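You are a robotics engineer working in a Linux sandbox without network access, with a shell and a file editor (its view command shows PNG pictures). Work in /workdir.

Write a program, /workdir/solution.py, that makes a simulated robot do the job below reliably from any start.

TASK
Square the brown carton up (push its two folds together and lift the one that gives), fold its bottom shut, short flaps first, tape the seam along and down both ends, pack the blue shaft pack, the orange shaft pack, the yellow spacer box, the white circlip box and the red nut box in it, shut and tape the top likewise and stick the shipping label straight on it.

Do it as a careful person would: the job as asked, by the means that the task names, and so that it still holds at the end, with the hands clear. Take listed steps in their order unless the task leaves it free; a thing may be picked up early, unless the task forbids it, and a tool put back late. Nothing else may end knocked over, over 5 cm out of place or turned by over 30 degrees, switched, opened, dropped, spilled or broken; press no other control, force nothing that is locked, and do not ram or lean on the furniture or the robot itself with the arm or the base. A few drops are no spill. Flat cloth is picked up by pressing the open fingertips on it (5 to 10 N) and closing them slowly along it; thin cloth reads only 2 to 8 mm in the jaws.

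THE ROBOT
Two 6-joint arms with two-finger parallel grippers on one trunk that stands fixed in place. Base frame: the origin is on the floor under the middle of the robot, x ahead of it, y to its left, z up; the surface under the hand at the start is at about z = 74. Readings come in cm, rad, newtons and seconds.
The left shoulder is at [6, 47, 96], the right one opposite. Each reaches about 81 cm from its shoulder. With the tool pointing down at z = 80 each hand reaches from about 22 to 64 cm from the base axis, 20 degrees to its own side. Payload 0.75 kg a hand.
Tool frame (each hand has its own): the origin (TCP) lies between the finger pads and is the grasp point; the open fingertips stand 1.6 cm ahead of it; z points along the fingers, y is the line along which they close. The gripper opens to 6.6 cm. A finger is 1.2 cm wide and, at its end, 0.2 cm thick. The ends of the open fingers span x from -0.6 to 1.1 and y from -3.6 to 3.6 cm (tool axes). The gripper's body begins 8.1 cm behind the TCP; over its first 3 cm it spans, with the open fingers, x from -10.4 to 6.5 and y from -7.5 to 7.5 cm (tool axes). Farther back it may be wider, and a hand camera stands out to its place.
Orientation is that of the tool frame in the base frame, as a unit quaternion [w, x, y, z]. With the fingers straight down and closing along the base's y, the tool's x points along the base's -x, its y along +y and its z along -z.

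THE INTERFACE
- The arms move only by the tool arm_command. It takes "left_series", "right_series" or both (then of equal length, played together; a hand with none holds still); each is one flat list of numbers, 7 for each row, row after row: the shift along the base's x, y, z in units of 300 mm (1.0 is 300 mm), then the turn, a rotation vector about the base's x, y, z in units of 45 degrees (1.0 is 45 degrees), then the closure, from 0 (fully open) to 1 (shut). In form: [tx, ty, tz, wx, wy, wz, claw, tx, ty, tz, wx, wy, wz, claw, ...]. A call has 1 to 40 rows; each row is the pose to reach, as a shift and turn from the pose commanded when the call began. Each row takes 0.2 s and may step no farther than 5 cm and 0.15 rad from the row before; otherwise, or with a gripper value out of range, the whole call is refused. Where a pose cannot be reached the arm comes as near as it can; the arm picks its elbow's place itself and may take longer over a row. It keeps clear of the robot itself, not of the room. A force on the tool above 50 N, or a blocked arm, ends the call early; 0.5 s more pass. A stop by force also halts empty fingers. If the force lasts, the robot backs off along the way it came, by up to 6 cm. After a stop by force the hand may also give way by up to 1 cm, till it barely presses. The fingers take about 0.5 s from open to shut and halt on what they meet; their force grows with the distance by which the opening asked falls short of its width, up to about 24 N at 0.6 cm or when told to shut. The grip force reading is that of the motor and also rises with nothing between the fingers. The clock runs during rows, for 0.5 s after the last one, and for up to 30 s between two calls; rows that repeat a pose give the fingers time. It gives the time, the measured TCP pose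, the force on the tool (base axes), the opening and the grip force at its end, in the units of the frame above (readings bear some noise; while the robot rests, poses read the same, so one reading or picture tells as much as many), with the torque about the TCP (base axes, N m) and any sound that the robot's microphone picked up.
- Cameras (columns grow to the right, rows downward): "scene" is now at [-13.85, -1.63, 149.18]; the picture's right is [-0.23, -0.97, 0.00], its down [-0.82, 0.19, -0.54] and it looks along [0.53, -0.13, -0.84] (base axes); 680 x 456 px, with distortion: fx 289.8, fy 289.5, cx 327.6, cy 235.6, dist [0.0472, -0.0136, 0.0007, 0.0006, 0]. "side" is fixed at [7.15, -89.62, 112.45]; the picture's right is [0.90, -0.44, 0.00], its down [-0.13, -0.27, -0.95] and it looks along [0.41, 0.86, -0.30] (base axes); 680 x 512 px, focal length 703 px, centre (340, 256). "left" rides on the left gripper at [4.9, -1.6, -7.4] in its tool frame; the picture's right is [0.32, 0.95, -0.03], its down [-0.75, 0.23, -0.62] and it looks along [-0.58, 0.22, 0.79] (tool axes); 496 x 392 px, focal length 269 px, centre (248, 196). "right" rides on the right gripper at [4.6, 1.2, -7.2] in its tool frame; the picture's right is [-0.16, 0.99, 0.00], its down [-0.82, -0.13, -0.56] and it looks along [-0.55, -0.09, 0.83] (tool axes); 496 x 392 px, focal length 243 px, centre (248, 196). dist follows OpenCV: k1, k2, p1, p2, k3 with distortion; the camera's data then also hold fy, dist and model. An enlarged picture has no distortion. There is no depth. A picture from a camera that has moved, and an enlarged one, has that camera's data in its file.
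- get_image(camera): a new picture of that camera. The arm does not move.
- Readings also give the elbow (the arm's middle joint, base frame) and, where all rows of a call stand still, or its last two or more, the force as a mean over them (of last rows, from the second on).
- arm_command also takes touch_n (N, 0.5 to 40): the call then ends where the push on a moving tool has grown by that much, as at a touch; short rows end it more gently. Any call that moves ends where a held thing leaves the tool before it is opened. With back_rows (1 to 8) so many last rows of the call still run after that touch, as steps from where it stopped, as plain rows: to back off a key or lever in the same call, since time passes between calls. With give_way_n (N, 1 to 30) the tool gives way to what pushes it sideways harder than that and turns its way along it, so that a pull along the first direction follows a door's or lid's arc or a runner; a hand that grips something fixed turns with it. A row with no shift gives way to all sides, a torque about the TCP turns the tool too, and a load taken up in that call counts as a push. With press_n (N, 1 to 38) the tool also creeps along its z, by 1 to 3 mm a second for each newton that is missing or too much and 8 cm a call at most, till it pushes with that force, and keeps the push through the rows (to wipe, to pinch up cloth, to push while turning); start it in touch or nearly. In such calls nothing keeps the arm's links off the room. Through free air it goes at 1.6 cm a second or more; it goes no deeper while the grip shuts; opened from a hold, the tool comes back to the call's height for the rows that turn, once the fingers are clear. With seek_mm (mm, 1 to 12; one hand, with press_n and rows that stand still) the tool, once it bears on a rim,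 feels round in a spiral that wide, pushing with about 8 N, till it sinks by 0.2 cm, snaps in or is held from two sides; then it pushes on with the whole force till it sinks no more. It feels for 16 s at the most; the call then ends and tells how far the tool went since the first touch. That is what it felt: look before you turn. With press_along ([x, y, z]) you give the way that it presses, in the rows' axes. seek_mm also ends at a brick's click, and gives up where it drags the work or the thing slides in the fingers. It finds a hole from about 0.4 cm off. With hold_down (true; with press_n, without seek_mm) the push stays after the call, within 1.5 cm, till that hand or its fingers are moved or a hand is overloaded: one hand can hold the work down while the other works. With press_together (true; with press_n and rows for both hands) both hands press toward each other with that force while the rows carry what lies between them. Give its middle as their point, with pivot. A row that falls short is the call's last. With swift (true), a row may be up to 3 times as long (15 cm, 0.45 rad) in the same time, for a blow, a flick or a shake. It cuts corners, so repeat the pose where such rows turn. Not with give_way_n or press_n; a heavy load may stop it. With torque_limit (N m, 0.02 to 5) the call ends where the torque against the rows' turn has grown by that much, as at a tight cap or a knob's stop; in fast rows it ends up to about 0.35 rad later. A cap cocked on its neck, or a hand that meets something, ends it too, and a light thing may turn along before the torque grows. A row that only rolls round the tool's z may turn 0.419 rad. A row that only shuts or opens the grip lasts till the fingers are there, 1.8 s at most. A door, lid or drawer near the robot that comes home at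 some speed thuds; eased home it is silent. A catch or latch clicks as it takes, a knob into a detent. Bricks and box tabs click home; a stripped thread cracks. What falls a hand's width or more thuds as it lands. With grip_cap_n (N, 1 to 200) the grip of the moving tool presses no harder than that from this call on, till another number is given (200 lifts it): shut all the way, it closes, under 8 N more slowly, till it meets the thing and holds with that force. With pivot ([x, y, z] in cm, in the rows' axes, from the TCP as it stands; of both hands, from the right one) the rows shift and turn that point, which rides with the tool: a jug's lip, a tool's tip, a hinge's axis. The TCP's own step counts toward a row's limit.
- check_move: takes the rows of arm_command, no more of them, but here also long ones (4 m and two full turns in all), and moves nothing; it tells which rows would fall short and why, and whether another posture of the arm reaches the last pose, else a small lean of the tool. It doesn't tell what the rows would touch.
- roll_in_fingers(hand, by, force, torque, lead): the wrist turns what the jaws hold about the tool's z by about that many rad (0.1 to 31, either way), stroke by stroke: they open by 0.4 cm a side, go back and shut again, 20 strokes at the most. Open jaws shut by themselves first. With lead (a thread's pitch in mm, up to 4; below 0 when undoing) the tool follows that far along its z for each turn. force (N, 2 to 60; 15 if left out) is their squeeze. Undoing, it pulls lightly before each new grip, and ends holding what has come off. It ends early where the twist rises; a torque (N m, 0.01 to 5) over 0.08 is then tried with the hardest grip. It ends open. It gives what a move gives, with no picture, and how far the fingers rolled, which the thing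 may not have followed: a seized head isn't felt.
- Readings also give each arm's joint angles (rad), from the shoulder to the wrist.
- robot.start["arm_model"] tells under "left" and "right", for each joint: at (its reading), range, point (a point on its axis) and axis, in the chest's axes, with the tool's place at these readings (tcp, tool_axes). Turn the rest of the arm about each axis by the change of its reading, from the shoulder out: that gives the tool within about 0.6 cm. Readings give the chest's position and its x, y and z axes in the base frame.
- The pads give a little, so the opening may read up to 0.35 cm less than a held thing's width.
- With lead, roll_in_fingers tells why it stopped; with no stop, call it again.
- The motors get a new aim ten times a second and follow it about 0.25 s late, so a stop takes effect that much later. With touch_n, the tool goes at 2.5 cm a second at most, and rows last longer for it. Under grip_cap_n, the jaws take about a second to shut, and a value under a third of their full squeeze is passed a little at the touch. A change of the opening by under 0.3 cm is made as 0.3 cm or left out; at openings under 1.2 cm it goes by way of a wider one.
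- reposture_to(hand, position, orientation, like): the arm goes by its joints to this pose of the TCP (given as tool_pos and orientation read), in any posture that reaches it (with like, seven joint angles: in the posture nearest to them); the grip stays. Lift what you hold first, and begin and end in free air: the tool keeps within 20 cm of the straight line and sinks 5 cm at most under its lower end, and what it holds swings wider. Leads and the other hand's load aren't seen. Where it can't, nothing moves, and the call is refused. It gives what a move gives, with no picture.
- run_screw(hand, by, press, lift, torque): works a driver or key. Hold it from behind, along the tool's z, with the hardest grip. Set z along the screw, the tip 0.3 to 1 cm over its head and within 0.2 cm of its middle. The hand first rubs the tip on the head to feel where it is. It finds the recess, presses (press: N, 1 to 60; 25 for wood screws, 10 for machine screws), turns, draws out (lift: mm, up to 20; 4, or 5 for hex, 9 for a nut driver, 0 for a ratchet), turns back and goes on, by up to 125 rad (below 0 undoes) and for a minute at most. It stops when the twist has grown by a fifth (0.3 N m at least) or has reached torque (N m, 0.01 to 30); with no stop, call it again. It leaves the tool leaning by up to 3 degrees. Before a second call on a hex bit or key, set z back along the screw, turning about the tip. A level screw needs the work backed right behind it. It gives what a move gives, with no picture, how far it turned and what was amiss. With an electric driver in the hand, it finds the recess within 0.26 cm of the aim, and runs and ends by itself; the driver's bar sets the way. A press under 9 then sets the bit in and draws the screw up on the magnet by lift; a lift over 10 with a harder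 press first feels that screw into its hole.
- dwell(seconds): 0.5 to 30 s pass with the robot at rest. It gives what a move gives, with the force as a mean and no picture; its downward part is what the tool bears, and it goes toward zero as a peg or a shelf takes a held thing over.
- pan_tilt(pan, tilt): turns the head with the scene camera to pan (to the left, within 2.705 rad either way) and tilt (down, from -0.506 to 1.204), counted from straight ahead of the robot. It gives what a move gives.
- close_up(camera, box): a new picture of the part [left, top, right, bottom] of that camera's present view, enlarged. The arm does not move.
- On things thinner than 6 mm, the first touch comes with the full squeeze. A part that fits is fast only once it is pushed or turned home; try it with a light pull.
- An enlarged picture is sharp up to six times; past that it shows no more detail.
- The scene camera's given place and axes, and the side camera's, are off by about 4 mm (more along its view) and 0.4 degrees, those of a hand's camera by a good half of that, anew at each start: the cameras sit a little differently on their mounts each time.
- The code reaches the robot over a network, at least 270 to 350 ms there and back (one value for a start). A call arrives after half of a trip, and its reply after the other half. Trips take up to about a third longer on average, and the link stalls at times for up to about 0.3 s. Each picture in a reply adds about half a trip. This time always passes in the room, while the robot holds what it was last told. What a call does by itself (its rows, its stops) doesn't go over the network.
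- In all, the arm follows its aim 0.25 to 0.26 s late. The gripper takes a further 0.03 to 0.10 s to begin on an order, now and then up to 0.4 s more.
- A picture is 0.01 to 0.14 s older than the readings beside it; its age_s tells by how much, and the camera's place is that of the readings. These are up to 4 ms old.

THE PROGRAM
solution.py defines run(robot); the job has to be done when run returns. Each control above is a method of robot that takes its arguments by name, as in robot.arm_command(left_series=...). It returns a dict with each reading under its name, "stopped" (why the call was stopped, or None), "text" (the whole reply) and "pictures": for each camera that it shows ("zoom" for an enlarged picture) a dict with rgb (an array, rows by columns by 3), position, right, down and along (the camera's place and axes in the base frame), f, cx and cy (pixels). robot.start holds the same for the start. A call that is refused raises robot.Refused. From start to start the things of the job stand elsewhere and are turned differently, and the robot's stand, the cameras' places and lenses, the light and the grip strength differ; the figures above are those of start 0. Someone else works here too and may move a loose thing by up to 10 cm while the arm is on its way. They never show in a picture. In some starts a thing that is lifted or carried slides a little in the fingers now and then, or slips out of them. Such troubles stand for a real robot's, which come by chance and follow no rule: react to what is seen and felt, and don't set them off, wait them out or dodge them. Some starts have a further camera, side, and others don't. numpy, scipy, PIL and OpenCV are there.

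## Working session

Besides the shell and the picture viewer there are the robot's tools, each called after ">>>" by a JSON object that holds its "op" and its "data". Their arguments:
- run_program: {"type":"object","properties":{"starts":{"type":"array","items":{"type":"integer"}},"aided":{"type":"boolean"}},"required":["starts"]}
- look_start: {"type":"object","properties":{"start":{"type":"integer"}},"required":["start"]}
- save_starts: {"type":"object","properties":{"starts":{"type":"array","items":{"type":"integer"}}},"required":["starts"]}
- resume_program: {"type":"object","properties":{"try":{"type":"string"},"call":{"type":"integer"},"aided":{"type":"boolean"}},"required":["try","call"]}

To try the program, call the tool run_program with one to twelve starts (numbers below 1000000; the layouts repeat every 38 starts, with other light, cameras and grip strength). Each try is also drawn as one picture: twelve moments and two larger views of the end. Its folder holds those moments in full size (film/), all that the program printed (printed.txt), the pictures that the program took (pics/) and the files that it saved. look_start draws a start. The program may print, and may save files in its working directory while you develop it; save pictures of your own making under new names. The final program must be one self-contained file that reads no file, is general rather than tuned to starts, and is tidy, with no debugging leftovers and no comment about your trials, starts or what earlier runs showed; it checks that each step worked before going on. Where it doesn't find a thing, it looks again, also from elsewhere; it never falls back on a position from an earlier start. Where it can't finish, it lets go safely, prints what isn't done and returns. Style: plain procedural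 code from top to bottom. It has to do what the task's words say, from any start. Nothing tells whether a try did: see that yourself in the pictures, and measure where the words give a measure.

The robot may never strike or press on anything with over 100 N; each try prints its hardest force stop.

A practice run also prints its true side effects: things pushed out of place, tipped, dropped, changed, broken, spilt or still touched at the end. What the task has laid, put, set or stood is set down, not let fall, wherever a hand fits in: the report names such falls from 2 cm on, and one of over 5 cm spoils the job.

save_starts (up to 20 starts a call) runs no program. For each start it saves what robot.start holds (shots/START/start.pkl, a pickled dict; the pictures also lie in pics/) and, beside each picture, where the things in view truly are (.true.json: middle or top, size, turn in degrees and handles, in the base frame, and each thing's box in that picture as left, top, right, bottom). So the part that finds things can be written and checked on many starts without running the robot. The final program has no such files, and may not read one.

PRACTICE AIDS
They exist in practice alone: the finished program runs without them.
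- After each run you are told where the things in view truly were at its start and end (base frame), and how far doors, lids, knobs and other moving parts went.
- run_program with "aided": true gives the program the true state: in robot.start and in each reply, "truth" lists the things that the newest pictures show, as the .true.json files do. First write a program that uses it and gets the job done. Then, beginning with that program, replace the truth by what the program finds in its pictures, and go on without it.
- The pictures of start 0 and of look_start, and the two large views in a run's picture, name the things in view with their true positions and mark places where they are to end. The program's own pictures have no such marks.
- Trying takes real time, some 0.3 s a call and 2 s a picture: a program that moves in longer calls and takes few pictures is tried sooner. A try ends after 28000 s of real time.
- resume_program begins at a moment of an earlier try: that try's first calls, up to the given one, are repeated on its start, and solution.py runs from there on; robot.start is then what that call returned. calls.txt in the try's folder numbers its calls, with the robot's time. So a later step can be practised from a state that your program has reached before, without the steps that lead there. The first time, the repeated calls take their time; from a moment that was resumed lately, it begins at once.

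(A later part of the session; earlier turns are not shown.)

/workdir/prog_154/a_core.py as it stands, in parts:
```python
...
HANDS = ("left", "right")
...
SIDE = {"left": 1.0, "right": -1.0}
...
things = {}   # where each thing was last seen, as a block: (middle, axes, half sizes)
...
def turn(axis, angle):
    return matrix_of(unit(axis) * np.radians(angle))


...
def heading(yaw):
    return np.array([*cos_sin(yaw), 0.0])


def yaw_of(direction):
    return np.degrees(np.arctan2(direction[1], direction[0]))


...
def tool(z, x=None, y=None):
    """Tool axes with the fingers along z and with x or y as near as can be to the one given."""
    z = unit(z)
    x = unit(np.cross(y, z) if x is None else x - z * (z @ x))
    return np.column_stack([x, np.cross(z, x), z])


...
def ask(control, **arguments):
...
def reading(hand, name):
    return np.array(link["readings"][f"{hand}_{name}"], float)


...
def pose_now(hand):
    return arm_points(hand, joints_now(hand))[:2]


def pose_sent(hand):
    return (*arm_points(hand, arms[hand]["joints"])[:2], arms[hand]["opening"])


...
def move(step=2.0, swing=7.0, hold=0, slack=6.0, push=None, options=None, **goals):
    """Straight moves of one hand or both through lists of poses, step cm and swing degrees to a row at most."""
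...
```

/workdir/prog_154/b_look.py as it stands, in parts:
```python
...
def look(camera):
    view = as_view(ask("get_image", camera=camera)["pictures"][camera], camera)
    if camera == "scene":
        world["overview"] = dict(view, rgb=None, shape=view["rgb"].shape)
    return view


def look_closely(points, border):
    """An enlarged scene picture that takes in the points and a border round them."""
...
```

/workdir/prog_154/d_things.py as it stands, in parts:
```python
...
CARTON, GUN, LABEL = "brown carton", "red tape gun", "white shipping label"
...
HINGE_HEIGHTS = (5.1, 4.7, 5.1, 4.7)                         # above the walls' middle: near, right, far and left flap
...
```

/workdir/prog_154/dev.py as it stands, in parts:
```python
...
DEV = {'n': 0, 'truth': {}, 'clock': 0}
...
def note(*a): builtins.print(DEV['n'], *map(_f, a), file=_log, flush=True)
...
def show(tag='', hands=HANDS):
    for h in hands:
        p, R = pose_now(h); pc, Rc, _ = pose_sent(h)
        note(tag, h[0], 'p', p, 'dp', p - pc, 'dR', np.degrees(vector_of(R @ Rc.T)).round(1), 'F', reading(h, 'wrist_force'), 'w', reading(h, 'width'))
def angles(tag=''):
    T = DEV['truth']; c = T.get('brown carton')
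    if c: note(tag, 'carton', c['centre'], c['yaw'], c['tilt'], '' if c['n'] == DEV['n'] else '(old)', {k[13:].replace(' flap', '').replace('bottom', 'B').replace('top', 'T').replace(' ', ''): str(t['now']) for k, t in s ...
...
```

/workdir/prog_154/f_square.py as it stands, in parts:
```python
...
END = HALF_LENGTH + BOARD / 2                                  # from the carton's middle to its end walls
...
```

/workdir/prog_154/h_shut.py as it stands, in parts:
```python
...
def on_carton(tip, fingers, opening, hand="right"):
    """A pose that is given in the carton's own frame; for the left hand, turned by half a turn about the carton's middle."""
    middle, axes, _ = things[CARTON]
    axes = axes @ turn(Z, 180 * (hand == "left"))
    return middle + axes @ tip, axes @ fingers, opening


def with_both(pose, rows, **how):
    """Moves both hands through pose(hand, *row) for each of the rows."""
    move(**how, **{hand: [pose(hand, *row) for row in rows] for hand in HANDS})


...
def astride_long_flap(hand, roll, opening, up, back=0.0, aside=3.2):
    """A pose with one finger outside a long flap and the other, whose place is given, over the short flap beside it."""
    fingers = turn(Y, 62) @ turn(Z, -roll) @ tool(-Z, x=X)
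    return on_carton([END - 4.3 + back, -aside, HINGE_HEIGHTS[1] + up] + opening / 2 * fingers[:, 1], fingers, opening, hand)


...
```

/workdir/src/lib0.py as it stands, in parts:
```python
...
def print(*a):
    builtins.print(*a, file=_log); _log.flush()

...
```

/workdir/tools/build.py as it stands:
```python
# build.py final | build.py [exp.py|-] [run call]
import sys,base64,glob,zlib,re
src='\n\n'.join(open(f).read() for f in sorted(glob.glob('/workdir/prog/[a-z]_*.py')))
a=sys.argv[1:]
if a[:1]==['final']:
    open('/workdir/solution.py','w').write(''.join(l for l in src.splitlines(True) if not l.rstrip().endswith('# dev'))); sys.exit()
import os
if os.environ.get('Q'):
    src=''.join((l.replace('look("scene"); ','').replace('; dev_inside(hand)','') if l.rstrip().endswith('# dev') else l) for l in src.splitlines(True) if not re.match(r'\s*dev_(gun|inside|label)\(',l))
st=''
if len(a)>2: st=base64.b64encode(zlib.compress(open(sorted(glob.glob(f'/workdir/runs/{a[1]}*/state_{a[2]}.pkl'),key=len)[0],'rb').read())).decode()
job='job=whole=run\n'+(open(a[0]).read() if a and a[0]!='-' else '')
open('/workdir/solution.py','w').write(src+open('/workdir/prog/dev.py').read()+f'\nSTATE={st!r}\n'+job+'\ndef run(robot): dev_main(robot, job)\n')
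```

View /workdir/v/a.png

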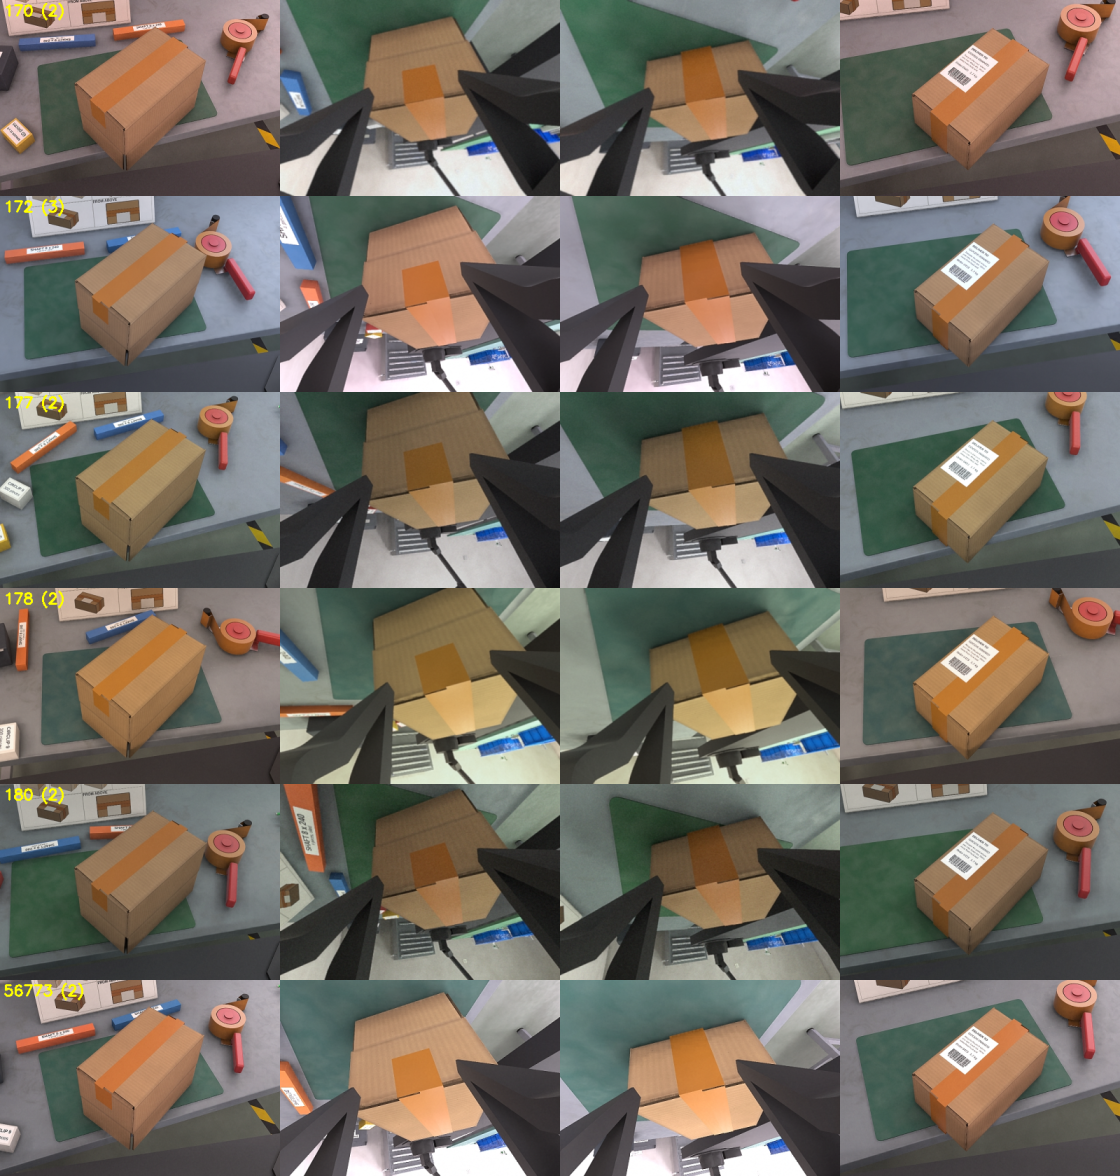

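```bash
cd /workdir && for s in 170 177 422341 952138; do echo == $s; grep -B12 -A4 'RETRY finger' runs/154_start$s/log.txt | grep -E 'rolled|closed|leaving|RETRY|  carton' | sed -E 's/ p \[[^]]*\]//; s/[a-z]+wall:[0-9.]+ ?//g' | cut -c1-130; done | head -70; grep -n -E '^(HINGE|END|CARTON_HALF|FLAP|HALF_L|MAT)' prog/*.py; grep -n -A22 'def carton_blocks' prog/d_things.py
```

```text
== 170
220  carton (32.10 -21.30 88.30) -55.00 90  {backB:70.5 frontB:38.7 leftB:92.2 rightB:88.3}
220 leaving r dp [-0.11  0.09  0.05] dR [-0.1  0.1  0.4] F [-12.3  -0.2  -0.1] w 6.59
222  carton (32.10 -21.30 88.30) -55.00 90  {backB:70.6 frontB:36.0 leftB:92.2 rightB:88.3}
227  carton (30.60 -18.60 88.30) -56.00 90  {backB:65.0 backT:1.6 frontB:68.4}
227 leaving l dp [-0.02 -0.09 -0.26] dR [ 0.2  0.  -0.1] F [  9.9 -15.3  -6.9] w 4.48
227 RETRY finger caught
230  carton (30.30 -18.00 88.30) -56.00 90  {backB:63.4 frontB:67.6}
230 leaving l dp [-0.12 -0.04  0.07] dR [-0.2 -0.2 -0. ] F [ 6.4 -9.3 -2.4] w 4.48
== 177
248 rolled l dp [ 0.21  0.26 -0.21] dR [-1.7  2.7  2.2] F [-3.7 15.3 17.2] w 6.42
248 rolled r dp [ 0.01  0.19 -0.12] dR [ 1.  -1.4  1.5] F [-10.5  -4.7  12.4] w 6.42
248  carton (31.90 -21.60 88.10) -53.00 90  {backB:37.5 frontB:39.7 leftB:94.2 rightB:93.7}
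249 closed l dp [ 0.42 -0.17  0.38] dR [-0.9 -0.1  0.8] F [ 11.8 -18.1   7.8] w 2.51
249 closed r dp [-0.37  1.11  0.35] dR [1.3 0.  1.1] F [-7.1  9.4 15.4] w 2.36
250  carton (32.00 -21.80 88.10) -53.00 90  {backB:67.0 frontB:69.2 }
253  carton (32.00 -21.80 88.30) -53.00 91  {backB:70.5 frontB:41.3 leftB:93.2 }
253 leaving r dp [-1.41  2.78 -0.14] dR [1.7 1.  3.1] F [-26.   25.6  -5.1] w 6.5
253 RETRY finger caught
256  carton (32.00 -21.70 88.10) -53.00 90  {backB:70.7 frontB:36.3 leftB:93.2 }
256 leaving r dp [-0.2   0.11  0.09] dR [ 0.1 -0.   0.6] F [-10.5   1.7   2.1] w 6.57
== 422341
215  carton (32.50 -22.20 87.80) -52.00 90  {backB:72.1 frontB:38.6 leftB:92.1 rightB:88.4 }
215 leaving r dp [-0.12 -0.   -0.16] dR [-0.2  0.3  0.1] F [-13.1  -0.4  -0.2] w 6.6
217  carton (32.50 -22.20 87.80) -52.00 90  {backB:72.1 frontB:36.2 leftB:92.1 rightB:88.4 }
222  carton (31.30 -19.70 87.80) -52.00 90  {backB:67.5 frontB:68.2}
222 leaving l dp [-0.03 -0.16 -0.34] dR [ 0.  -0.1  0.1] F [  8.1 -15.3  -5.4] w 4.47
222 RETRY finger caught
225  carton (30.90 -18.90 87.80) -53.00 90  {backB:65.4 frontB:66.9}
225 leaving l dp [-0.14 -0.04 -0.  ] dR [ 0.1 -0.1  0. ] F [ 5.9 -9.4 -3.2] w 4.49
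== 952138
304 rolled r dp [-0.08  0.08 -0.29] dR [ 1.  -1.3  1.8] F [-10.5  -2.8  10. ] w 6.43
304  carton (30.20 -20.70 87.50) -55.00 90  {backB:38.5 frontB:39.6 leftB:94.1 rightB:93.9}
307 closed l dp [ 0.23 -0.15  0.13] dR [-0.2 -0.3  0.3] F [ 5.5 -9.  12.6] w 2.48
307 closed r dp [-0.25  0.89 -0.  ] dR [0.7 0.6 0.5] F [-10.7   6.3  13. ] w 2.37
308  carton (30.40 -21.00 87.50) -55.00 90  {backB:68.4 frontB:70.5 }
311  carton (30.10 -21.10 87.90) -55.00 91  {backB:71.3 frontB:40.1 leftB:92.4 }
311 leaving r dp [-1.33  2.5  -0.1 ] dR [1.4 1.3 2.5] F [-22.8  24.4  -5.3] w 6.5
311 RETRY finger caught
314  carton (30.00 -21.00 87.50) -56.00 90  {backB:71.2 frontB:36.7 leftB:92.6 rightB:88.4 }
314 leaving r dp [-0.01  0.07 -0.08] dR [-0.2  0.1  0.1] F [-8.9  0.6  1.9] w 6.54
316  carton (30.00 -21.00 87.50) -56.00 90  {backB:71.3 frontB:36.7 leftB:92.6 rightB:88.4 }
322  carton (28.60 -18.20 87.50) -57.00 90  {backB:65.7 frontB:68.1 }
322 leaving l dp [-0.05 -0.07 -0.41] dR [0.3 0.  0.1] F [  7.7 -16.5  -5. ] w 4.42
322 RETRY finger caught
325  carton (28.30 -17.50 87.50) -58.00 90  {backB:63.5 frontB:66.7 }
325 leaving l dp [ 0.02 -0.07  0.02] dR [-0.2 -0.1 -0.2] F [ 4.8 -9.2 -0.5] w 4.45
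prog/d_things.py:10:HALF_LENGTH, HALF_WIDTH, BOARD, FLAP = 13.5, 8.0, 0.4, 8.0   # the carton's inside, its board and its flaps
prog/d_things.py:11:HINGE_HEIGHTS = (5.1, 4.7, 5.1, 4.7)                         # above the walls' middle: near, right, far and left flap
prog/d_things.py:14:MAT = 0.2
prog/f_square.py:3:END = HALF_LENGTH + BOARD / 2                                  # from the carton's middle to its end walls
prog/f_square.py:4:CARTON_HALF = np.array([HALF_LENGTH + BOARD, HALF_WIDTH + BOARD, HINGE_HEIGHTS[0] + BOARD / 2])
18:def carton_blocks(middle, axes, upper, lower, corner_angle=90.0):
19-    """Each wall with its upper and its lower flap; upper and lower give the flaps' angles."""
20-    slant, blocks = heading(corner_angle), []
21-    for k, (way, hinge) in enumerate(zip((X, slant, -X, -slant), HINGE_HEIGHTS)):
22-        half, out = (HALF_LENGTH, HALF_WIDTH)[k % 2], np.array([way[1], -way[0], 0])
23-        centre = (-HALF_WIDTH * slant, HALF_LENGTH * X, HALF_WIDTH * slant, -HALF_LENGTH * X)[k] + BOARD / 2 * out
24-        blocks.append((centre, [way, out, Z], [half, BOARD / 2, hinge]))
25-        for up, angle in ((Z, upper[k]), (-Z, lower[k])):
26-            c, s = cos_sin(angle)
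27-            blocks.append((centre + hinge * up + (FLAP / 2 - 0.1) * (c * up - s * out), [way, c * out + s * up, c * up - s * out],
28-                           [half - 0.3, BOARD / 2, FLAP / 2 + 0.1]))
29-    return [(middle + axes @ centre, axes @ np.transpose(rows), np.array(half)) for centre, rows, half in blocks]
30-
31-
32-def as_parts(blocks):
33-    return [corners_of(*block) for block in blocks]
34-
35-
36-def gun_blocks(middle, axes):
37-    """The tape gun's handle, head and roll. Its x points to its head."""
38-    blocks = [([-8.85, -1.7, 0], 0, [6.45, 1.2, 1.7]), ([12, -3.6, 0], 0, [3.7, 2.8, 2.9])]
39-    blocks += [(GUN_HUB, yaw, [5.4, 2.2, 2.9]) for yaw in (0, 45, 90, 135)]
40-    return [(middle + axes @ centre, axes @ turn(Z, yaw), np.array(half)) for centre, yaw, half in blocks]
```

```bash
cd /workdir && cat > tools/catch.py <<'E'
import re,glob,sys,numpy as np
def arr(s): return np.array(re.findall(r'-?\d+\.?\d*',s),float)
rows=[]
for f in sorted(glob.glob(f'/workdir/runs/{sys.argv[1]}_*/log.txt')):
    L=open(f).read().split('\n'); side='B'; ev={}
    for i,l in enumerate(L):
        if 'taping its top' in l: side='T'
        m=re.match(r'\d+ (rolled|closed) (\w) p \[(.*?)\] dp \[(.*?)\] dR \[(.*?)\] F \[(.*?)\] w (\S+)',l)
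        if m:
            fit=arr(next(x for x in L[i:] if 'carton fit' in x).split('fit')[1])
            s=1 if m[2]=='r' else -1; a=np.radians(fit[2]); A=np.array([[np.cos(a),np.sin(a),0],[-np.sin(a),np.cos(a),0],[0,0,s]])*s
            ev[side,m[2],m[1]]=(A@(arr(m[3])-[*fit[:2],0]),A@arr(m[4]),A@arr(m[6]),float(m[7]))
        m=re.match(r'\d+ behind (\w)\w+ (\S+)',l)
        if m and (side,m[1],'closed') in ev:
            p,dp,F,w=ev.pop((side,m[1],'closed')); r=ev[side,m[1],'rolled']
            rows.append((side,m[1],round(13.7-p[0]-w/2*0.462,2),f'{side} {m[1]} in {13.7-p[0]-w/2*0.462:.2f} aside {-p[1]:.1f} dp {dp.round(1)} w {w} r {r[1].round(1)} '+('CAUGHT' if float(m[2])>1.2 else '')))
for r in sorted(rows): print(r[3])
E
python3 tools/catch.py 154; python3 tools/catch.py 151 | awk '{print $1 $2,$4,($NF=="CAUGHT"?"CAUGHT":"")}' | tr '\n' ';'
```

```text
B l in 4.45 aside 3.7 dp [-0.1 -0.6 -0.1] w 2.09 r [ 0.   0.  -0.1] 
B l in 4.56 aside 3.1 dp [-0.3 -0.4  0. ] w 2.31 r [ 0.1 -0.3 -0.3] CAUGHT
B l in 4.59 aside 2.9 dp [-0.3 -0.2  0.1] w 2.32 r [ 0.1 -0.2 -0. ] 
B l in 4.63 aside 3.2 dp [-0.3 -0.2  0.2] w 2.4 r [ 0.1 -0.3 -0.1] CAUGHT
B l in 4.66 aside 3.0 dp [-0.3 -0.1  0.2] w 2.39 r [ 0.2 -0.2 -0.1] 
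B l in 4.71 aside 3.2 dp [-0.3 -0.3  0. ] w 2.39 r [ 0.1 -0.3 -0.4] 
B l in 4.72 aside 3.1 dp [-0.3 -0.1  0.1] w 2.48 r [-0.  -0.5 -0.2] CAUGHT
B l in 4.74 aside 3.9 dp [-0.4 -0.5 -0.1] w 2.32 r [ 0.1  0.2 -0.2] 
B l in 4.83 aside 2.9 dp [-0.4 -0.2  0.4] w 2.51 r [ 0.1 -0.3 -0.2] 
B l in 4.92 aside 3.1 dp [-0.3 -0.   0.3] w 2.55 r [ 0.  -0.5 -0.3] 
B l in 4.99 aside 3.6 dp [-0.4 -0.1  0.5] w 2.7 r [ 0.1 -0.7 -0.2] 
B l in 5.07 aside 3.5 dp [-0.3 -0.   0.3] w 2.67 r [-0.1 -0.6 -0.2] 
B r in 4.64 aside 2.8 dp [-0.9  0.3  0. ] w 2.37 r [-0.1 -0.  -0.3] CAUGHT
B r in 4.66 aside 3.1 dp [-0.6  0.1  0.1] w 2.05 r [ 0.   0.1 -0. ] 
B r in 4.75 aside 2.8 dp [-1.   0.2  0.3] w 2.48 r [-0.3 -0.  -0.2] 
B r in 4.75 aside 2.9 dp [-0.8  0.2  0.1] w 2.41 r [-0.1  0.  -0. ] 
B r in 4.75 aside 2.9 dp [-1.   0.2  0.2] w 2.37 r [-0.1 -0.1 -0.2] 
B r in 4.77 aside 3.4 dp [-1.   0.2  0.1] w 2.52 r [-0.2 -0.  -0.2] 
B r in 4.84 aside 2.8 dp [-0.9  0.4  0.2] w 2.39 r [-0.1  0.1  0.1] 
B r in 4.84 aside 2.8 dp [-1.2  0.4  0.3] w 2.4 r [-0.2 -0.1 -0.2] 
B r in 4.86 aside 2.6 dp [-1.   0.2  0.2] w 2.34 r [-0.   0.  -0.2] 
B r in 4.89 aside 2.9 dp [-1.1  0.4  0.4] w 2.36 r [-0.1  0.1 -0.1] CAUGHT
B r in 4.90 aside 2.8 dp [-1.   0.3  0.3] w 2.34 r [-0.1  0.1 -0.2] 
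B r in 5.03 aside 3.2 dp [-0.8  0.2  0.1] w 2.26 r [ 0.1  0.1 -0. ] 
T l in 4.55 aside 3.4 dp [-0.2 -0.  -0.1] w 2.26 r [ 0.2 -0.1 -0.2] 
T l in 4.58 aside 3.6 dp [-0.4 -0.2 -0. ] w 2.48 r [ 0.3 -0.4 -0.4] 
T l in 4.62 aside 3.5 dp [-0.3 -0.1 -0. ] w 2.38 r [ 0.2 -0.1 -0.3] 
T l in 4.64 aside 3.4 dp [-0.2 -0.  -0.1] w 2.26 r [ 0.2 -0.2 -0.4] 
T l in 4.64 aside 3.5 dp [-0.3 -0.1  0.3] w 2.34 r [ 0.2 -0.2 -0.2] 
T l in 4.71 aside 3.3 dp [-0.3  0.1 -0. ] w 2.28 r [ 0.2 -0.1 -0.4] 
T l in 4.74 aside 3.8 dp [-0.4 -0.4  0.1] w 2.38 r [ 0.2 -0.5 -0.2] 
T l in 4.76 aside 3.4 dp [-0.4 -0.1  0.1] w 2.4 r [ 0.2 -0.2 -0.3] 
T l in 4.80 aside 3.3 dp [-0.4  0.   0.2] w 2.42 r [ 0.2 -0.1 -0.4] 
T l in 4.81 aside 3.3 dp [-0.4  0.   0.1] w 2.39 r [ 0.2  0.  -0.4] 
T l in 4.91 aside 3.1 dp [-0.1 -0.1 -0.2] w 2.13 r [ 0.1 -0.4 -0.2] 
T l in 5.00 aside 3.4 dp [-0.4 -0.2  0.2] w 2.45 r [ 0.3 -0.4 -0.3] 
T r in 4.63 aside 3.2 dp [-1.   0.2 -0.2] w 2.16 r [-0.2  0.  -0.3] 
T r in 4.70 aside 3.2 dp [-0.9  0.1 -0.2] w 2.28 r [-0.2 -0.1 -0.3] 
T r in 4.85 aside 3.5 dp [-0.7 -0.2  0. ] w 2.4 r [ 0.1  0.1 -0.2] 
T r in 4.87 aside 3.0 dp [-0.9  0.2 -0.1] w 2.28 r [ 0.1 -0.1 -0.3] 
T r in 4.92 aside 3.0 dp [-0.9  0.2 -0.1] w 2.37 r [ 0.1 -0.1 -0.4] 
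T r in 4.98 aside 3.2 dp [-0.8  0.2  0. ] w 2.34 r [ 0.2 -0.  -0.2] 
T r in 4.99 aside 3.1 dp [-0.8  0.3 -0. ] w 2.35 r [ 0.3  0.  -0.2] 
T r in 4.99 aside 3.3 dp [-0.9  0.1 -0.1] w 2.34 r [ 0.2 -0.2 -0.4] 
T r in 4.99 aside 3.4 dp [-0.7  0.   0.1] w 2.44 r [ 0.1  0.  -0.1] 
T r in 5.02 aside 3.3 dp [-0.8  0.1 -0. ] w 2.4 r [ 0.2 -0.1 -0.3] 
T r in 5.10 aside 3.3 dp [-1.   0.1 -0.1] w 2.32 r [ 0.1 -0.  -0.2] 
T r in 5.14 aside 3.3 dp [-0.9  0.1  0.2] w 2.26 r [ 0.1  0.1 -0. ] 
Bl 4.27 ;Bl 4.32 ;Bl 4.33 ;Bl 4.35 ;Bl 4.40 ;Bl 4.44 ;Bl 4.53 ;Bl 4.54 ;Bl 4.55 ;Bl 4.59 ;Bl 4.70 ;Br 4.59 ;Br 4.60 ;Br 4.62 ;Br 4.67 ;Br 4.70 CAUGHT;Br 4.71 ;Br 4.73 ;Br 4.80 ;Br 4.82 ;Br 4.84 ;Br 4.86 ;Tl 4.20 ;Tl 4.32 ;Tl 4.36 ;Tl 4.38 ;Tl 4.44 ;Tl 4.44 ;Tl 4.44 ;Tl 4.46 ;Tl 4.48 ;Tl 4.57 ;Tl 4.76 ;Tr 4.58 ;Tr 4.83 ;Tr 4.95 ;Tr 4.97 ;Tr 4.97 ;Tr 4.97 ;Tr 4.99 ;Tr 4.99 ;Tr 5.01 ;Tr 5.04 ;Tr 5.05 ;
```

```bash
cd /workdir && ls runs/154_start177/state_2*; ls runs/154_start{177,952138,170,422341}/pics/000_side.png; cat prog/b_look.py | sed -n 1,54p | grep -n -A12 'def look_closely'; cat > exp/dig3.py <<'E'
def snap(tag):
    p,R=pose_now('right'); c=p-reading('right','width')/2*R[:,1]-4*R[:,2]-1.5*R[:,1]
    ims=[look('right')['rgb']]
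    for cam in ('side','scene'):
        if cam=='side':
            try: v=ask('get_image',camera=cam)['pictures'][cam]
            except Trouble: continue
            d=c-v['position']; x,y=v['cx']+v['f']*(d@v['right'])/(d@v['along']),v['cy']+v['f']*(d@v['down'])/(d@v['along'])
            ims.append(ask('close_up',camera=cam,box=[int(x-60),int(y-45),int(x+60),int(y+45)])['pictures']['zoom']['rgb'])
        else: ims.append(look_closely(c,6)['rgb'])
    angles(tag); show(tag,['right']); SH.append(np.hstack([cv2.resize(np.asarray(i,np.uint8),(440,330)) for i in ims]))
    cv2.imwrite('sheet.png',np.vstack(SH)[...,::-1])
SH=[]
def job(robot):
    hand,opening='right',6.6
    route=[astride_long_flap(hand, 80, opening, up, back) for up, back in ((0.35, 0), (opening / 8.5, 0), (0.75, 2.5), (1.2, 8))]
    snap('closed')
    move(step=0.4, swing=4, hold=1, push={hand: 0 * Z}, **{hand: route[:1]}); snap('opened')
    move(step=1, **{hand: route[1:3]}); snap('back')
E
python3 tools/build.py exp/dig3.py 154_start177 250
```

```text
runs/154_start177/state_210.pkl
runs/154_start177/state_224.pkl
runs/154_start177/state_235.pkl
runs/154_start177/state_242.pkl
runs/154_start177/state_250.pkl
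runs/154_start170/pics/000_side.png
runs/154_start177/pics/000_side.png
runs/154_start422341/pics/000_side.png
runs/154_start952138/pics/000_side.png
45:def look_closely(points, border):
46-    """An enlarged scene picture that takes in the points and a border round them."""
47-    overview = world["overview"]
48-    size = np.array(overview["shape"][1::-1], float)
49-    pixels, depths = project(overview, np.reshape(points, (-1, 3)))
50-    span = np.ptp(pixels, axis=0) + 2 * border * overview["focal"] / depths.min()
51-    span = size * np.clip((span / size).max(), 1 / 6, 1)
52-    corner = np.clip((pixels.min(0) + pixels.max(0) - span) / 2, 0, size - span)
53-    box = [int(round(value)) for value in (*corner, *(corner + span))]
54-    return as_view(ask("close_up", camera="scene", box=box)["pictures"]["zoom"], "scene")
```

>>> {"op": "resume_program", "data": {"try": "154_start177", "call": 250, "aided": true}}

```text
start 177: the program ran to its end; ended at 602 s after 14 calls; force stops 0; side effects: ct carton left bottom is still touched; ct carton back bottom is still touched; ct carton right bottom is still touched; ct carton front bottom is still touched; picture: runs/155_start177/film.png
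truly, at the start (base frame, cm): brown carton middle [41.4, -7.2, 75.1], turned -65.0 degrees; blue shaft pack middle [70.2, -19.2, 76.2], turned 103.0 degrees; brown carton inside top [37.4, -9.1, 83.3], turned -65.0 degrees; orange shaft pack middle [64.6, 9.0, 76.2], turned 129.0 degrees; yellow spacer box middle [33.1, 22.7, 76.8], turned -73.0 degrees; white circlip box middle [47.1, 17.5, 76.8], turned -128.0 degrees; red nut box middle [45.2, 27.7, 76.8], turned -94.0 degrees; shipping label middle [58.1, 30.2, 82.3], turned -57.0 degrees; brown carton left bottom flap middle [31.2, -5.9, 75.8], turned to 0.0 degrees (shut 90.0, open 0.0); brown carton front bottom flap middle [33.1, -11.0, 75.1], turned to 0.0 degrees (shut 90.0, open 0.0); brown carton left wall middle [39.1, -2.2, 75.8], turned to 2.0 degrees (shut 90.0, open 0.0); brown carton left top flap middle [47.0, 1.5, 75.8], turned to 0.0 degrees (shut 90.0, open 0.0); brown carton back bottom flap middle [39.9, -25.5, 76.1], turned to 0.0 degrees (shut 90.0, open 0.0); brown carton front top flap middle [49.7, -3.3, 75.1], turned to 0.0 degrees (shut 90.0, open 0.0); brown carton back wall middle [48.2, -21.7, 76.1], turned to 178.0 degrees (shut 90.0, open 0.0); brown carton right bottom flap middle [42.5, -30.4, 75.4], turned to -0.0 degrees (shut 90.0, open 0.0)
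truly, at the end (base frame, cm): brown carton middle [31.9, -21.8, 88.3], turned -53.0 degrees; blue shaft pack middle [70.2, -19.2, 76.2], turned 103.0 degrees; orange shaft pack middle [64.6, 9.0, 76.2], turned 129.0 degrees; yellow spacer box middle [33.1, 22.7, 76.8], turned -73.0 degrees; white circlip box middle [47.1, 17.5, 76.8], turned -128.0 degrees; red nut box middle [45.2, 27.7, 76.8], turned -94.0 degrees; shipping label middle [58.1, 30.2, 82.3], turned -57.0 degrees; brown carton left bottom flap middle [32.6, -8.8, 92.7], turned to 93.1 degrees (shut 90.0, open 0.0); brown carton right bottom flap middle [44.0, -24.3, 93.0], turned to 89.8 degrees (shut 90.0, open 0.0); brown carton left wall middle [29.9, -5.7, 88.2], turned to 92.3 degrees (shut 90.0, open 0.0); brown carton front bottom flap middle [34.1, -20.1, 96.4], turned to 41.1 degrees (shut 90.0, open 0.0); brown carton back bottom flap middle [41.5, -13.6, 94.6], turned to 70.5 degrees (shut 90.0, open 0.0); brown carton right wall middle [46.5, -27.5, 88.3], turned to 92.3 degrees (shut 90.0, open 0.0); brown carton back wall middle [44.5, -11.4, 88.2], turned to 87.7 degrees (shut 90.0, open 0.0); brown carton left top flap middle [29.9, -5.8, 79.4], turned to -0.0 degrees (shut 90.0, open 0.0); brown carton right top flap middle [46.5, -27.6, 79.6], turned to -0.0 degrees (shut 90.0, open 0.0)
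truly, parts that move: brown carton left bottom flap turns from 90 (shut) to 0 (open) degrees: 0 at the start, -15.2 to 102 on the way, 93.1 at the end; brown carton front bottom flap turns from 90 (shut) to 0 (open) degrees: 0 at the start, -0.6 to 69.3 on the way, 41.1 at the end; brown carton left wall turns from 90 (shut) to 0 (open) degrees: 2 at the start, 2 to 98.9 on the way, 92.3 at the end; brown carton left top flap turns from 90 (shut) to 0 (open) degrees: 0 at the start, 0 to 0 on the way, -0 at the end; brown carton back bottom flap turns from 90 (shut) to 0 (open) degrees: 0 at the start, -1.1 to 70.5 on the way, 70.5 at the end; brown carton front top flap turns from 90 (shut) to 0 (open) degrees: 0 at the start, 0 to 0.2 on the way, 0.2 at the end; brown carton back wall turns from 90 (shut) to 0 (open) degrees: 178 at the start, 45 to 178 on the way, 87.7 at the end; brown carton right bottom flap turns from 90 (shut) to 0 (open) degrees: -0 at the start, -11.2 to 108.8 on the way, 89.8 at the end
```

```bash
cd /workdir && cut -c1-170 runs/155_start177/log.txt
```

```text
254 closed carton (32.00 -21.80 88.10) -53.00 90  {backB:67.2 backwall:87.7 frontB:69.3 leftwall:92.3 rightwall:92.3}
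254 closed r p [ 41.41 -24.95  94.65] dp [-0.37  1.11  0.35] dR [1.3 0.  1.1] F [-7.1  9.4 15.4] w 2.36
259 opened carton (31.60 -21.70 88.10) -54.00 90  {backB:70.5 backwall:87.7 frontB:41.8 leftB:93.1 leftwall:92.3 rightwall:92.3}
259 opened r p [ 40.08 -24.44  96.22] dp [-0.4   0.71 -0.05] dR [ 0.9 -0.9  1.5] F [ 9.9  5.2 -2.3] w 6.54
264 back carton (31.90 -21.80 88.30) -53.00 91  {backB:70.5 backwall:87.7 frontB:41.2 leftB:93.1 leftwall:92.3 rightwall:92.3}
264 back r p [ 40.58 -24.39  96.53] dp [-1.41  2.77 -0.14] dR [1.5 1.  3.1] F [-26.7  25.3  -5.2] w 6.46
264 CKPT end t 599.90 cpu 0.85
```

View /workdir/runs/155_start177/sheet.png

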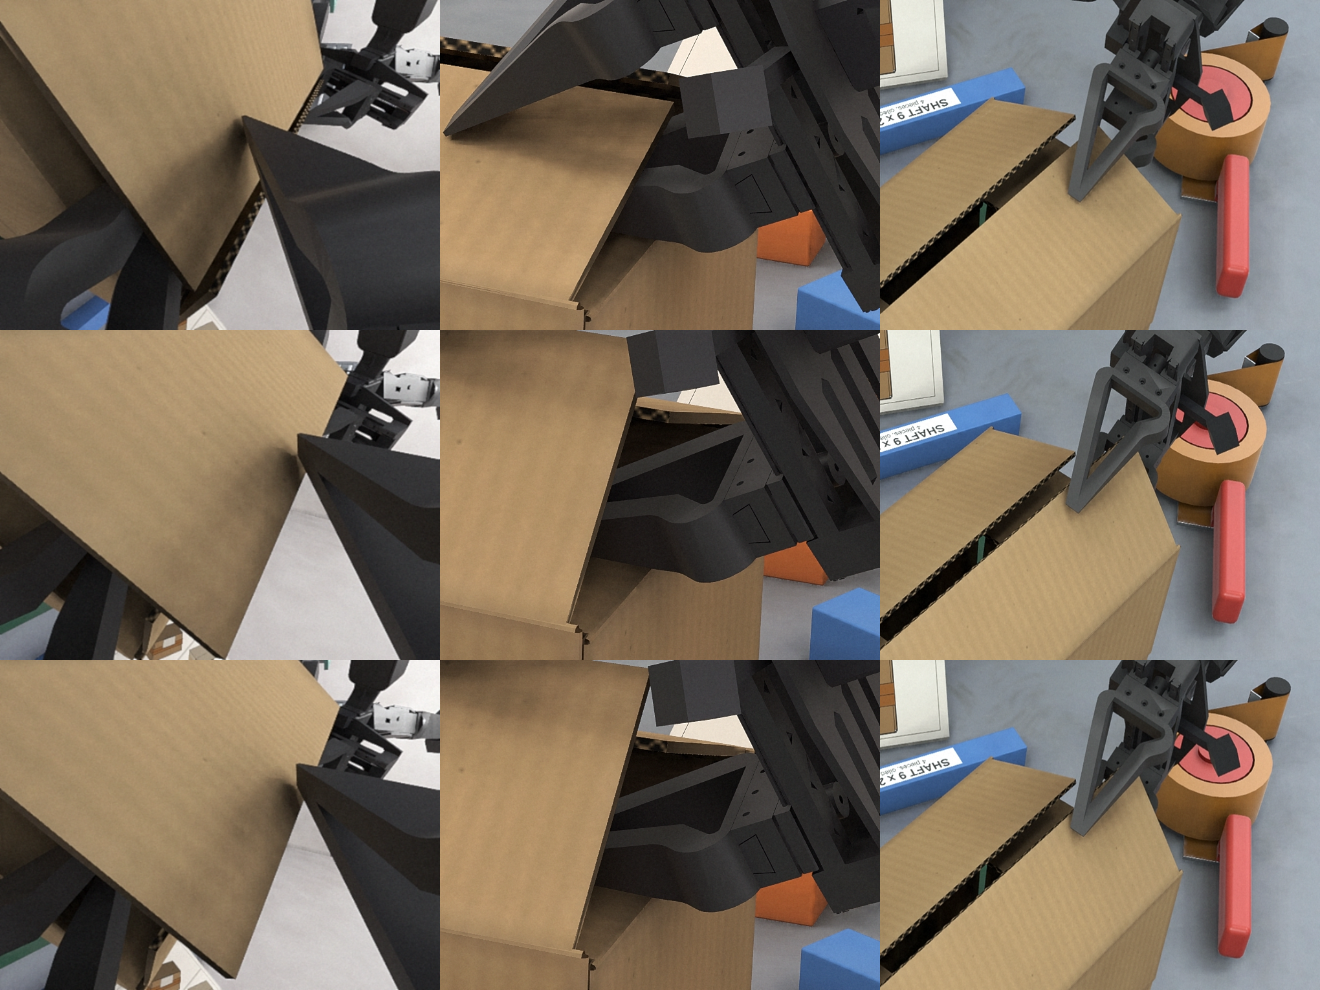

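```bash
cd /workdir && cat > exp/dig4.py <<'E'
def snap(tag,h='right'):
    look('scene'); T=DEV['truth']; M,B,_=things[CARTON]; p,R=pose_now(h); pc,Rc,_=pose_sent(h); A=B@turn(Z,180*(h=='left'))
    f=T.get(f'brown carton {h} bottom flap'); c=T[CARTON]
    note(tag,'flap',f['centre'],f['now'],f['n']==DEV['n'],'tilt',c['tilt'],'dp',((p-pc)@A),'F',(reading(h,'wrist_force')@A).round(0))
def job(robot):
    hand,opening='right',6.6
    for up,back in ((0.35,0),(0.8,0),(1.3,0),(1.9,0),(1.9,-1),(1.9,1.5)):
        move(step=0.4, swing=4, hold=1, push={hand: 0 * Z}, **{hand: [astride_long_flap(hand, 80, opening, up, back)]}); snap(f'{up} {back}')
E
python3 tools/build.py exp/dig4.py 154_start177 250
```

```text
(no output)
```

>>> {"op": "resume_program", "data": {"try": "154_start177", "call": 250, "aided": true}}

```text
start 177: the program ran to its end; ended at 606 s after 12 calls; force stops 0; side effects: ct carton left bottom is still touched; ct carton back bottom is still touched; ct carton right bottom is still touched; ct carton front bottom is still touched; picture: runs/156_start177/film.png
truly, at the start (base frame, cm): brown carton middle [41.4, -7.2, 75.1], turned -65.0 degrees; blue shaft pack middle [70.2, -19.2, 76.2], turned 103.0 degrees; brown carton inside top [37.4, -9.1, 83.3], turned -65.0 degrees; orange shaft pack middle [64.6, 9.0, 76.2], turned 129.0 degrees; yellow spacer box middle [33.1, 22.7, 76.8], turned -73.0 degrees; white circlip box middle [47.1, 17.5, 76.8], turned -128.0 degrees; red nut box middle [45.2, 27.7, 76.8], turned -94.0 degrees; shipping label middle [58.1, 30.2, 82.3], turned -57.0 degrees; brown carton left bottom flap middle [31.2, -5.9, 75.8], turned to 0.0 degrees (shut 90.0, open 0.0); brown carton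 front bottom flap middle [33.1, -11.0, 75.1], turned to 0.0 degrees (shut 90.0, open 0.0); brown carton left wall middle [39.1, -2.2, 75.8], turned to 2.0 degrees (shut 90.0, open 0.0); brown carton left top flap middle [47.0, 1.5, 75.8], turned to 0.0 degrees (shut 90.0, open 0.0); brown carton back bottom flap middle [39.9, -25.5, 76.1], turned to 0.0 degrees (shut 90.0, open 0.0); brown carton front top flap middle [49.7, -3.3, 75.1], turned to 0.0 degrees (shut 90.0, open 0.0); brown carton back wall middle [48.2, -21.7, 76.1], turned to 178.0 degrees (shut 90.0, open 0.0); brown carton right bottom flap middle [42.5, -30.4, 75.4], turned to -0.0 degrees (shut 90.0, open 0.0)
truly, at the end (base frame, cm): brown carton middle [31.6, -22.0, 88.9], turned -53.0 degrees; blue shaft pack middle [70.2, -19.2, 76.2], turned 103.0 degrees; brown carton inside top [38.2, -16.9, 93.0], turned -53.0 degrees; orange shaft pack middle [64.6, 9.0, 76.2], turned 129.0 degrees; yellow spacer box middle [33.1, 22.7, 76.8], turned -73.0 degrees; white circlip box middle [47.1, 17.5, 76.8], turned -128.0 degrees; shipping label middle [58.1, 30.2, 82.3], turned -57.0 degrees; brown carton left bottom flap middle [32.4, -8.8, 92.9], turned to 93.6 degrees (shut 90.0, open 0.0); brown carton right bottom flap middle [43.7, -24.4, 93.5], turned to 88.6 degrees (shut 90.0, open 0.0); brown carton left wall middle [29.7, -5.9, 88.4], turned to 92.3 degrees (shut 90.0, open 0.0); brown carton front bottom flap middle [33.9, -20.1, 97.0], turned to 39.6 degrees (shut 90.0, open 0.0); brown carton back bottom flap middle [41.3, -13.7, 94.8], turned to 70.7 degrees (shut 90.0, open 0.0); brown carton right wall middle [46.2, -27.7, 88.7], turned to 92.3 degrees (shut 90.0, open 0.0); brown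 carton back wall middle [44.2, -11.6, 88.3], turned to 87.7 degrees (shut 90.0, open 0.0); brown carton left top flap middle [29.4, -6.1, 79.7], turned to -0.0 degrees (shut 90.0, open 0.0); brown carton right top flap middle [45.9, -28.0, 80.0], turned to -0.0 degrees (shut 90.0, open 0.0)
truly, parts that move: brown carton left bottom flap turns from 90 (shut) to 0 (open) degrees: 0 at the start, 0 to 93.6 on the way, 93.6 at the end; brown carton front bottom flap turns from 90 (shut) to 0 (open) degrees: 0 at the start, 0 to 69.2 on the way, 39.6 at the end; brown carton left wall turns from 90 (shut) to 0 (open) degrees: 2 at the start, 2 to 92.3 on the way, 92.3 at the end; brown carton left top flap turns from 90 (shut) to 0 (open) degrees: 0 at the start, 0 to 0 on the way, -0 at the end; brown carton back bottom flap turns from 90 (shut) to 0 (open) degrees: 0 at the start, 0 to 70.7 on the way, 70.7 at the end; brown carton front top flap turns from 90 (shut) to 0 (open) degrees: 0 at the start, 0 to 0 on the way, 0 at the end; brown carton back wall turns from 90 (shut) to 0 (open) degrees: 178 at the start, 87.7 to 178 on the way, 87.7 at the end; brown carton right bottom flap turns from 90 (shut) to 0 (open) degrees: -0 at the start, -0 to 90.9 on the way, 88.6 at the end
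```

```bash
cd /workdir && cut -c1-170 runs/156_start177/log.txt
```

```text
252 0.35 0 flap (43.60 -24.50 92.70) 90.80 True tilt 90 dp [-0.75  0.12 -0.01] F [ 2. 13. -2.]
254 0.8 0 flap (43.50 -24.50 92.80) 89.50 True tilt 90 dp [-0.78  0.04 -0.37] F [ -7.  -0. -10.]
256 1.3 0 flap (43.50 -24.50 93.00) 88.60 True tilt 90 dp [-0.84  0.04 -0.71] F [ -7.  -0. -15.]
258 1.9 0 flap (43.50 -24.50 93.20) 88.60 True tilt 91 dp [-0.77  0.05 -1.08] F [ -7.   1. -18.]
260 1.9 -1 flap (43.20 -24.60 93.10) 88.50 True tilt 91 dp [ 0.1  -0.1  -1.11] F [  8.  13. -12.]
262 1.9 1.5 flap (43.70 -24.40 93.50) 88.60 True tilt 92 dp [-2.17  0.3  -0.63] F [-29.  -8. -10.]
262 CKPT end t 605.10 cpu 0.53
```

```bash
cd /workdir && cat > exp/dig5.py <<'E'
def true_carton():
    look('scene'); T=DEV['truth']; c=T[CARTON]; M,B,H=things[CARTON]
    yaw=c['yaw']; l,r=T['brown carton left wall'],T['brown carton right wall']
    if l['n']==r['n']==DEV['n']:
        yaw=yaw_of(np.subtract(r['centre'],l['centre'])); m=np.add(r['centre'],l['centre'])/2
        if abs(yaw+50)>90: yaw=(yaw+360)%360-180
    else: m=np.array(T['brown carton inside']['centre'] if 'centre' in T.get('brown carton inside',{}) and T['brown carton inside']['n']==DEV['n'] else np.array(c['centre'])+8.2*heading(yaw+90))
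    m=m+DEV['gauge']; things[CARTON]=(np.array([m[0],m[1],M[2]]),turn(Z,yaw),H)
def pose(hand,roll,opening,up,back=0.0):
    v=V[hand]; fingers = turn(Y, v['slant']) @ turn(Z, -roll) @ tool(-Z, x=X)
    return on_carton([END - v['inn'] + back, -v['aside'], HINGE_HEIGHTS[1] + up] + opening / 2 * fingers[:, 1], fingers, opening, hand)
V={}
def job(robot):
    rng=np.random.default_rng(SEED)
    with_both(astride_long_flap,[(80,6.6,0.35),(45,6.6,0.5),(80,6.6,0.7,1.5)],step=0.5,swing=5,push=dict.fromkeys(HANDS,0*Z))
    true_carton()
    for k in range(N):
        P=draw(rng)
        with_both(pose,[(80,6.6,0.6)],step=0.8)
        with_both(pose,[(80,6.6,0.3)],hold=2,push={hand: things[CARTON][1] @ [0, -4 * SIDE[hand], -P[0]] for hand in HANDS})
        with_both(pose,[(80,o,0.3,P[2]*(6.6-o)/4.4) for o in (6.6,4.6,P[3])],step=0.3,hold=3,push=dict.fromkeys(HANDS,-P[1]*Z))
        w={h:float(reading(h,'width')) for h in HANDS}
        with_both(pose,[(80,6.6,0.35)],step=0.4,hold=1,push=dict.fromkeys(HANDS,0*Z))
        with_both(pose,[(80,6.6,0.75),(80,6.6,0.75,1.6)],step=1)
        true_carton()
        b={h:abs((pose_now(h)[0]-pose(h,80,6.6,0.75,1.6)[0])@things[CARTON][1][:,0]) for h in HANDS}
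        for h in HANDS: note('S',h[0],*P,V[h]['inn'],V[h]['aside'],V[h]['slant'],w[h],b[h])
        if max(b.values())>1:
            with_both(pose,[(45,6.6,0.35),(45,6.6,0.75,1.6),(80,6.6,0.75,1.6)],step=0.5,swing=4); true_carton()
            note('freed',[abs((pose_now(h)[0]-pose(h,80,6.6,0.75,1.6)[0])@things[CARTON][1][:,0]) for h in HANDS])
        if k%10==9: note('at',things[CARTON][0],yaw_of(things[CARTON][1][:,0]))
E
(cat <<'E'
SEED,N=1,60
def draw(rng):
    p=float(rng.choice([6,12,22]))
    for h in HANDS: V[h]=dict(inn=rng.uniform(3.0,4.8),aside=rng.uniform(2.9,3.6),slant=62.0)
    return (p,p,0.0,2.2)
E
cat exp/dig5.py) > /tmp/e.py; python3 tools/build.py /tmp/e.py 154_start177 250
```

```text
(no output)
```

>>> {"op": "resume_program", "data": {"try": "154_start177", "call": 250, "aided": true}}

```text
start 177: the program ran to its end; ended at 1356 s after 399 calls; force stops 0; side effects: none; picture: runs/157_start177/film.png
truly, at the start (base frame, cm): brown carton middle [41.4, -7.2, 75.1], turned -65.0 degrees; blue shaft pack middle [70.2, -19.2, 76.2], turned 103.0 degrees; brown carton inside top [37.4, -9.1, 83.3], turned -65.0 degrees; orange shaft pack middle [64.6, 9.0, 76.2], turned 129.0 degrees; yellow spacer box middle [33.1, 22.7, 76.8], turned -73.0 degrees; white circlip box middle [47.1, 17.5, 76.8], turned -128.0 degrees; red nut box middle [45.2, 27.7, 76.8], turned -94.0 degrees; shipping label middle [58.1, 30.2, 82.3], turned -57.0 degrees; brown carton left bottom flap middle [31.2, -5.9, 75.8], turned to 0.0 degrees (shut 90.0, open 0.0); brown carton front bottom flap middle [33.1, -11.0, 75.1], turned to 0.0 degrees (shut 90.0, open 0.0); brown carton left wall middle [39.1, -2.2, 75.8], turned to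 2.0 degrees (shut 90.0, open 0.0); brown carton left top flap middle [47.0, 1.5, 75.8], turned to 0.0 degrees (shut 90.0, open 0.0); brown carton back bottom flap middle [39.9, -25.5, 76.1], turned to 0.0 degrees (shut 90.0, open 0.0); brown carton front top flap middle [49.7, -3.3, 75.1], turned to 0.0 degrees (shut 90.0, open 0.0); brown carton back wall middle [48.2, -21.7, 76.1], turned to 178.0 degrees (shut 90.0, open 0.0); brown carton right bottom flap middle [42.5, -30.4, 75.4], turned to -0.0 degrees (shut 90.0, open 0.0)
truly, at the end (base frame, cm): brown carton middle [20.9, -10.9, 87.0], turned -76.0 degrees; blue shaft pack middle [70.2, -19.2, 76.2], turned 103.0 degrees; brown carton inside top [28.4, -8.9, 92.1], turned -76.0 degrees; orange shaft pack middle [64.6, 9.0, 76.2], turned 129.0 degrees; yellow spacer box middle [33.2, 23.9, 76.8], turned -78.0 degrees; white circlip box middle [47.1, 17.5, 76.8], turned -128.0 degrees; red nut box middle [45.2, 27.7, 76.8], turned -94.0 degrees; shipping label middle [58.1, 30.2, 82.3], turned -57.0 degrees; brown carton right bottom flap middle [30.5, -18.0, 92.5], turned to 88.6 degrees (shut 90.0, open 0.0); brown carton left bottom flap middle [26.1, 0.7, 92.3], turned to 88.5 degrees (shut 90.0, open 0.0); brown carton left wall middle [25.4, 4.7, 87.5], turned to 92.0 degrees (shut 90.0, open 0.0); brown carton right wall middle [32.1, -21.8, 87.8], turned to 92.0 degrees (shut 90.0, open 0.0); brown carton front bottom flap middle [23.0, -10.2, 95.2], turned to 43.6 degrees (shut 90.0, open 0.0); brown carton back bottom flap middle [33.4, -7.0, 96.2], turned to 40.3 degrees (shut 90.0, open 0.0); brown carton back wall middle [36.5, -6.3, 88.3], turned to 88.0 degrees (shut 90.0, open 0.0); brown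 carton left top flap middle [26.1, 4.7, 78.8], turned to 1.5 degrees (shut 90.0, open 0.0)
truly, parts that move: brown carton left bottom flap turns from 90 (shut) to 0 (open) degrees: 0 at the start, 0 to 96 on the way, 88.5 at the end; brown carton front bottom flap turns from 90 (shut) to 0 (open) degrees: 0 at the start, 0 to 77.8 on the way, 43.6 at the end; brown carton left wall turns from 90 (shut) to 0 (open) degrees: 2 at the start, 2 to 92.3 on the way, 92 at the end; brown carton left top flap turns from 90 (shut) to 0 (open) degrees: 0 at the start, -7.4 to 2.9 on the way, 1.5 at the end; brown carton back bottom flap turns from 90 (shut) to 0 (open) degrees: 0 at the start, 0 to 71.8 on the way, 40.3 at the end; brown carton front top flap turns from 90 (shut) to 0 (open) degrees: 0 at the start, -0.9 to 0 on the way, -0.9 at the end; brown carton back wall turns from 90 (shut) to 0 (open) degrees: 178 at the start, 87.7 to 178 on the way, 88 at the end; brown carton right bottom flap turns from 90 (shut) to 0 (open) degrees: -0 at the start, -0 to 99.9 on the way, 88.6 at the end
```

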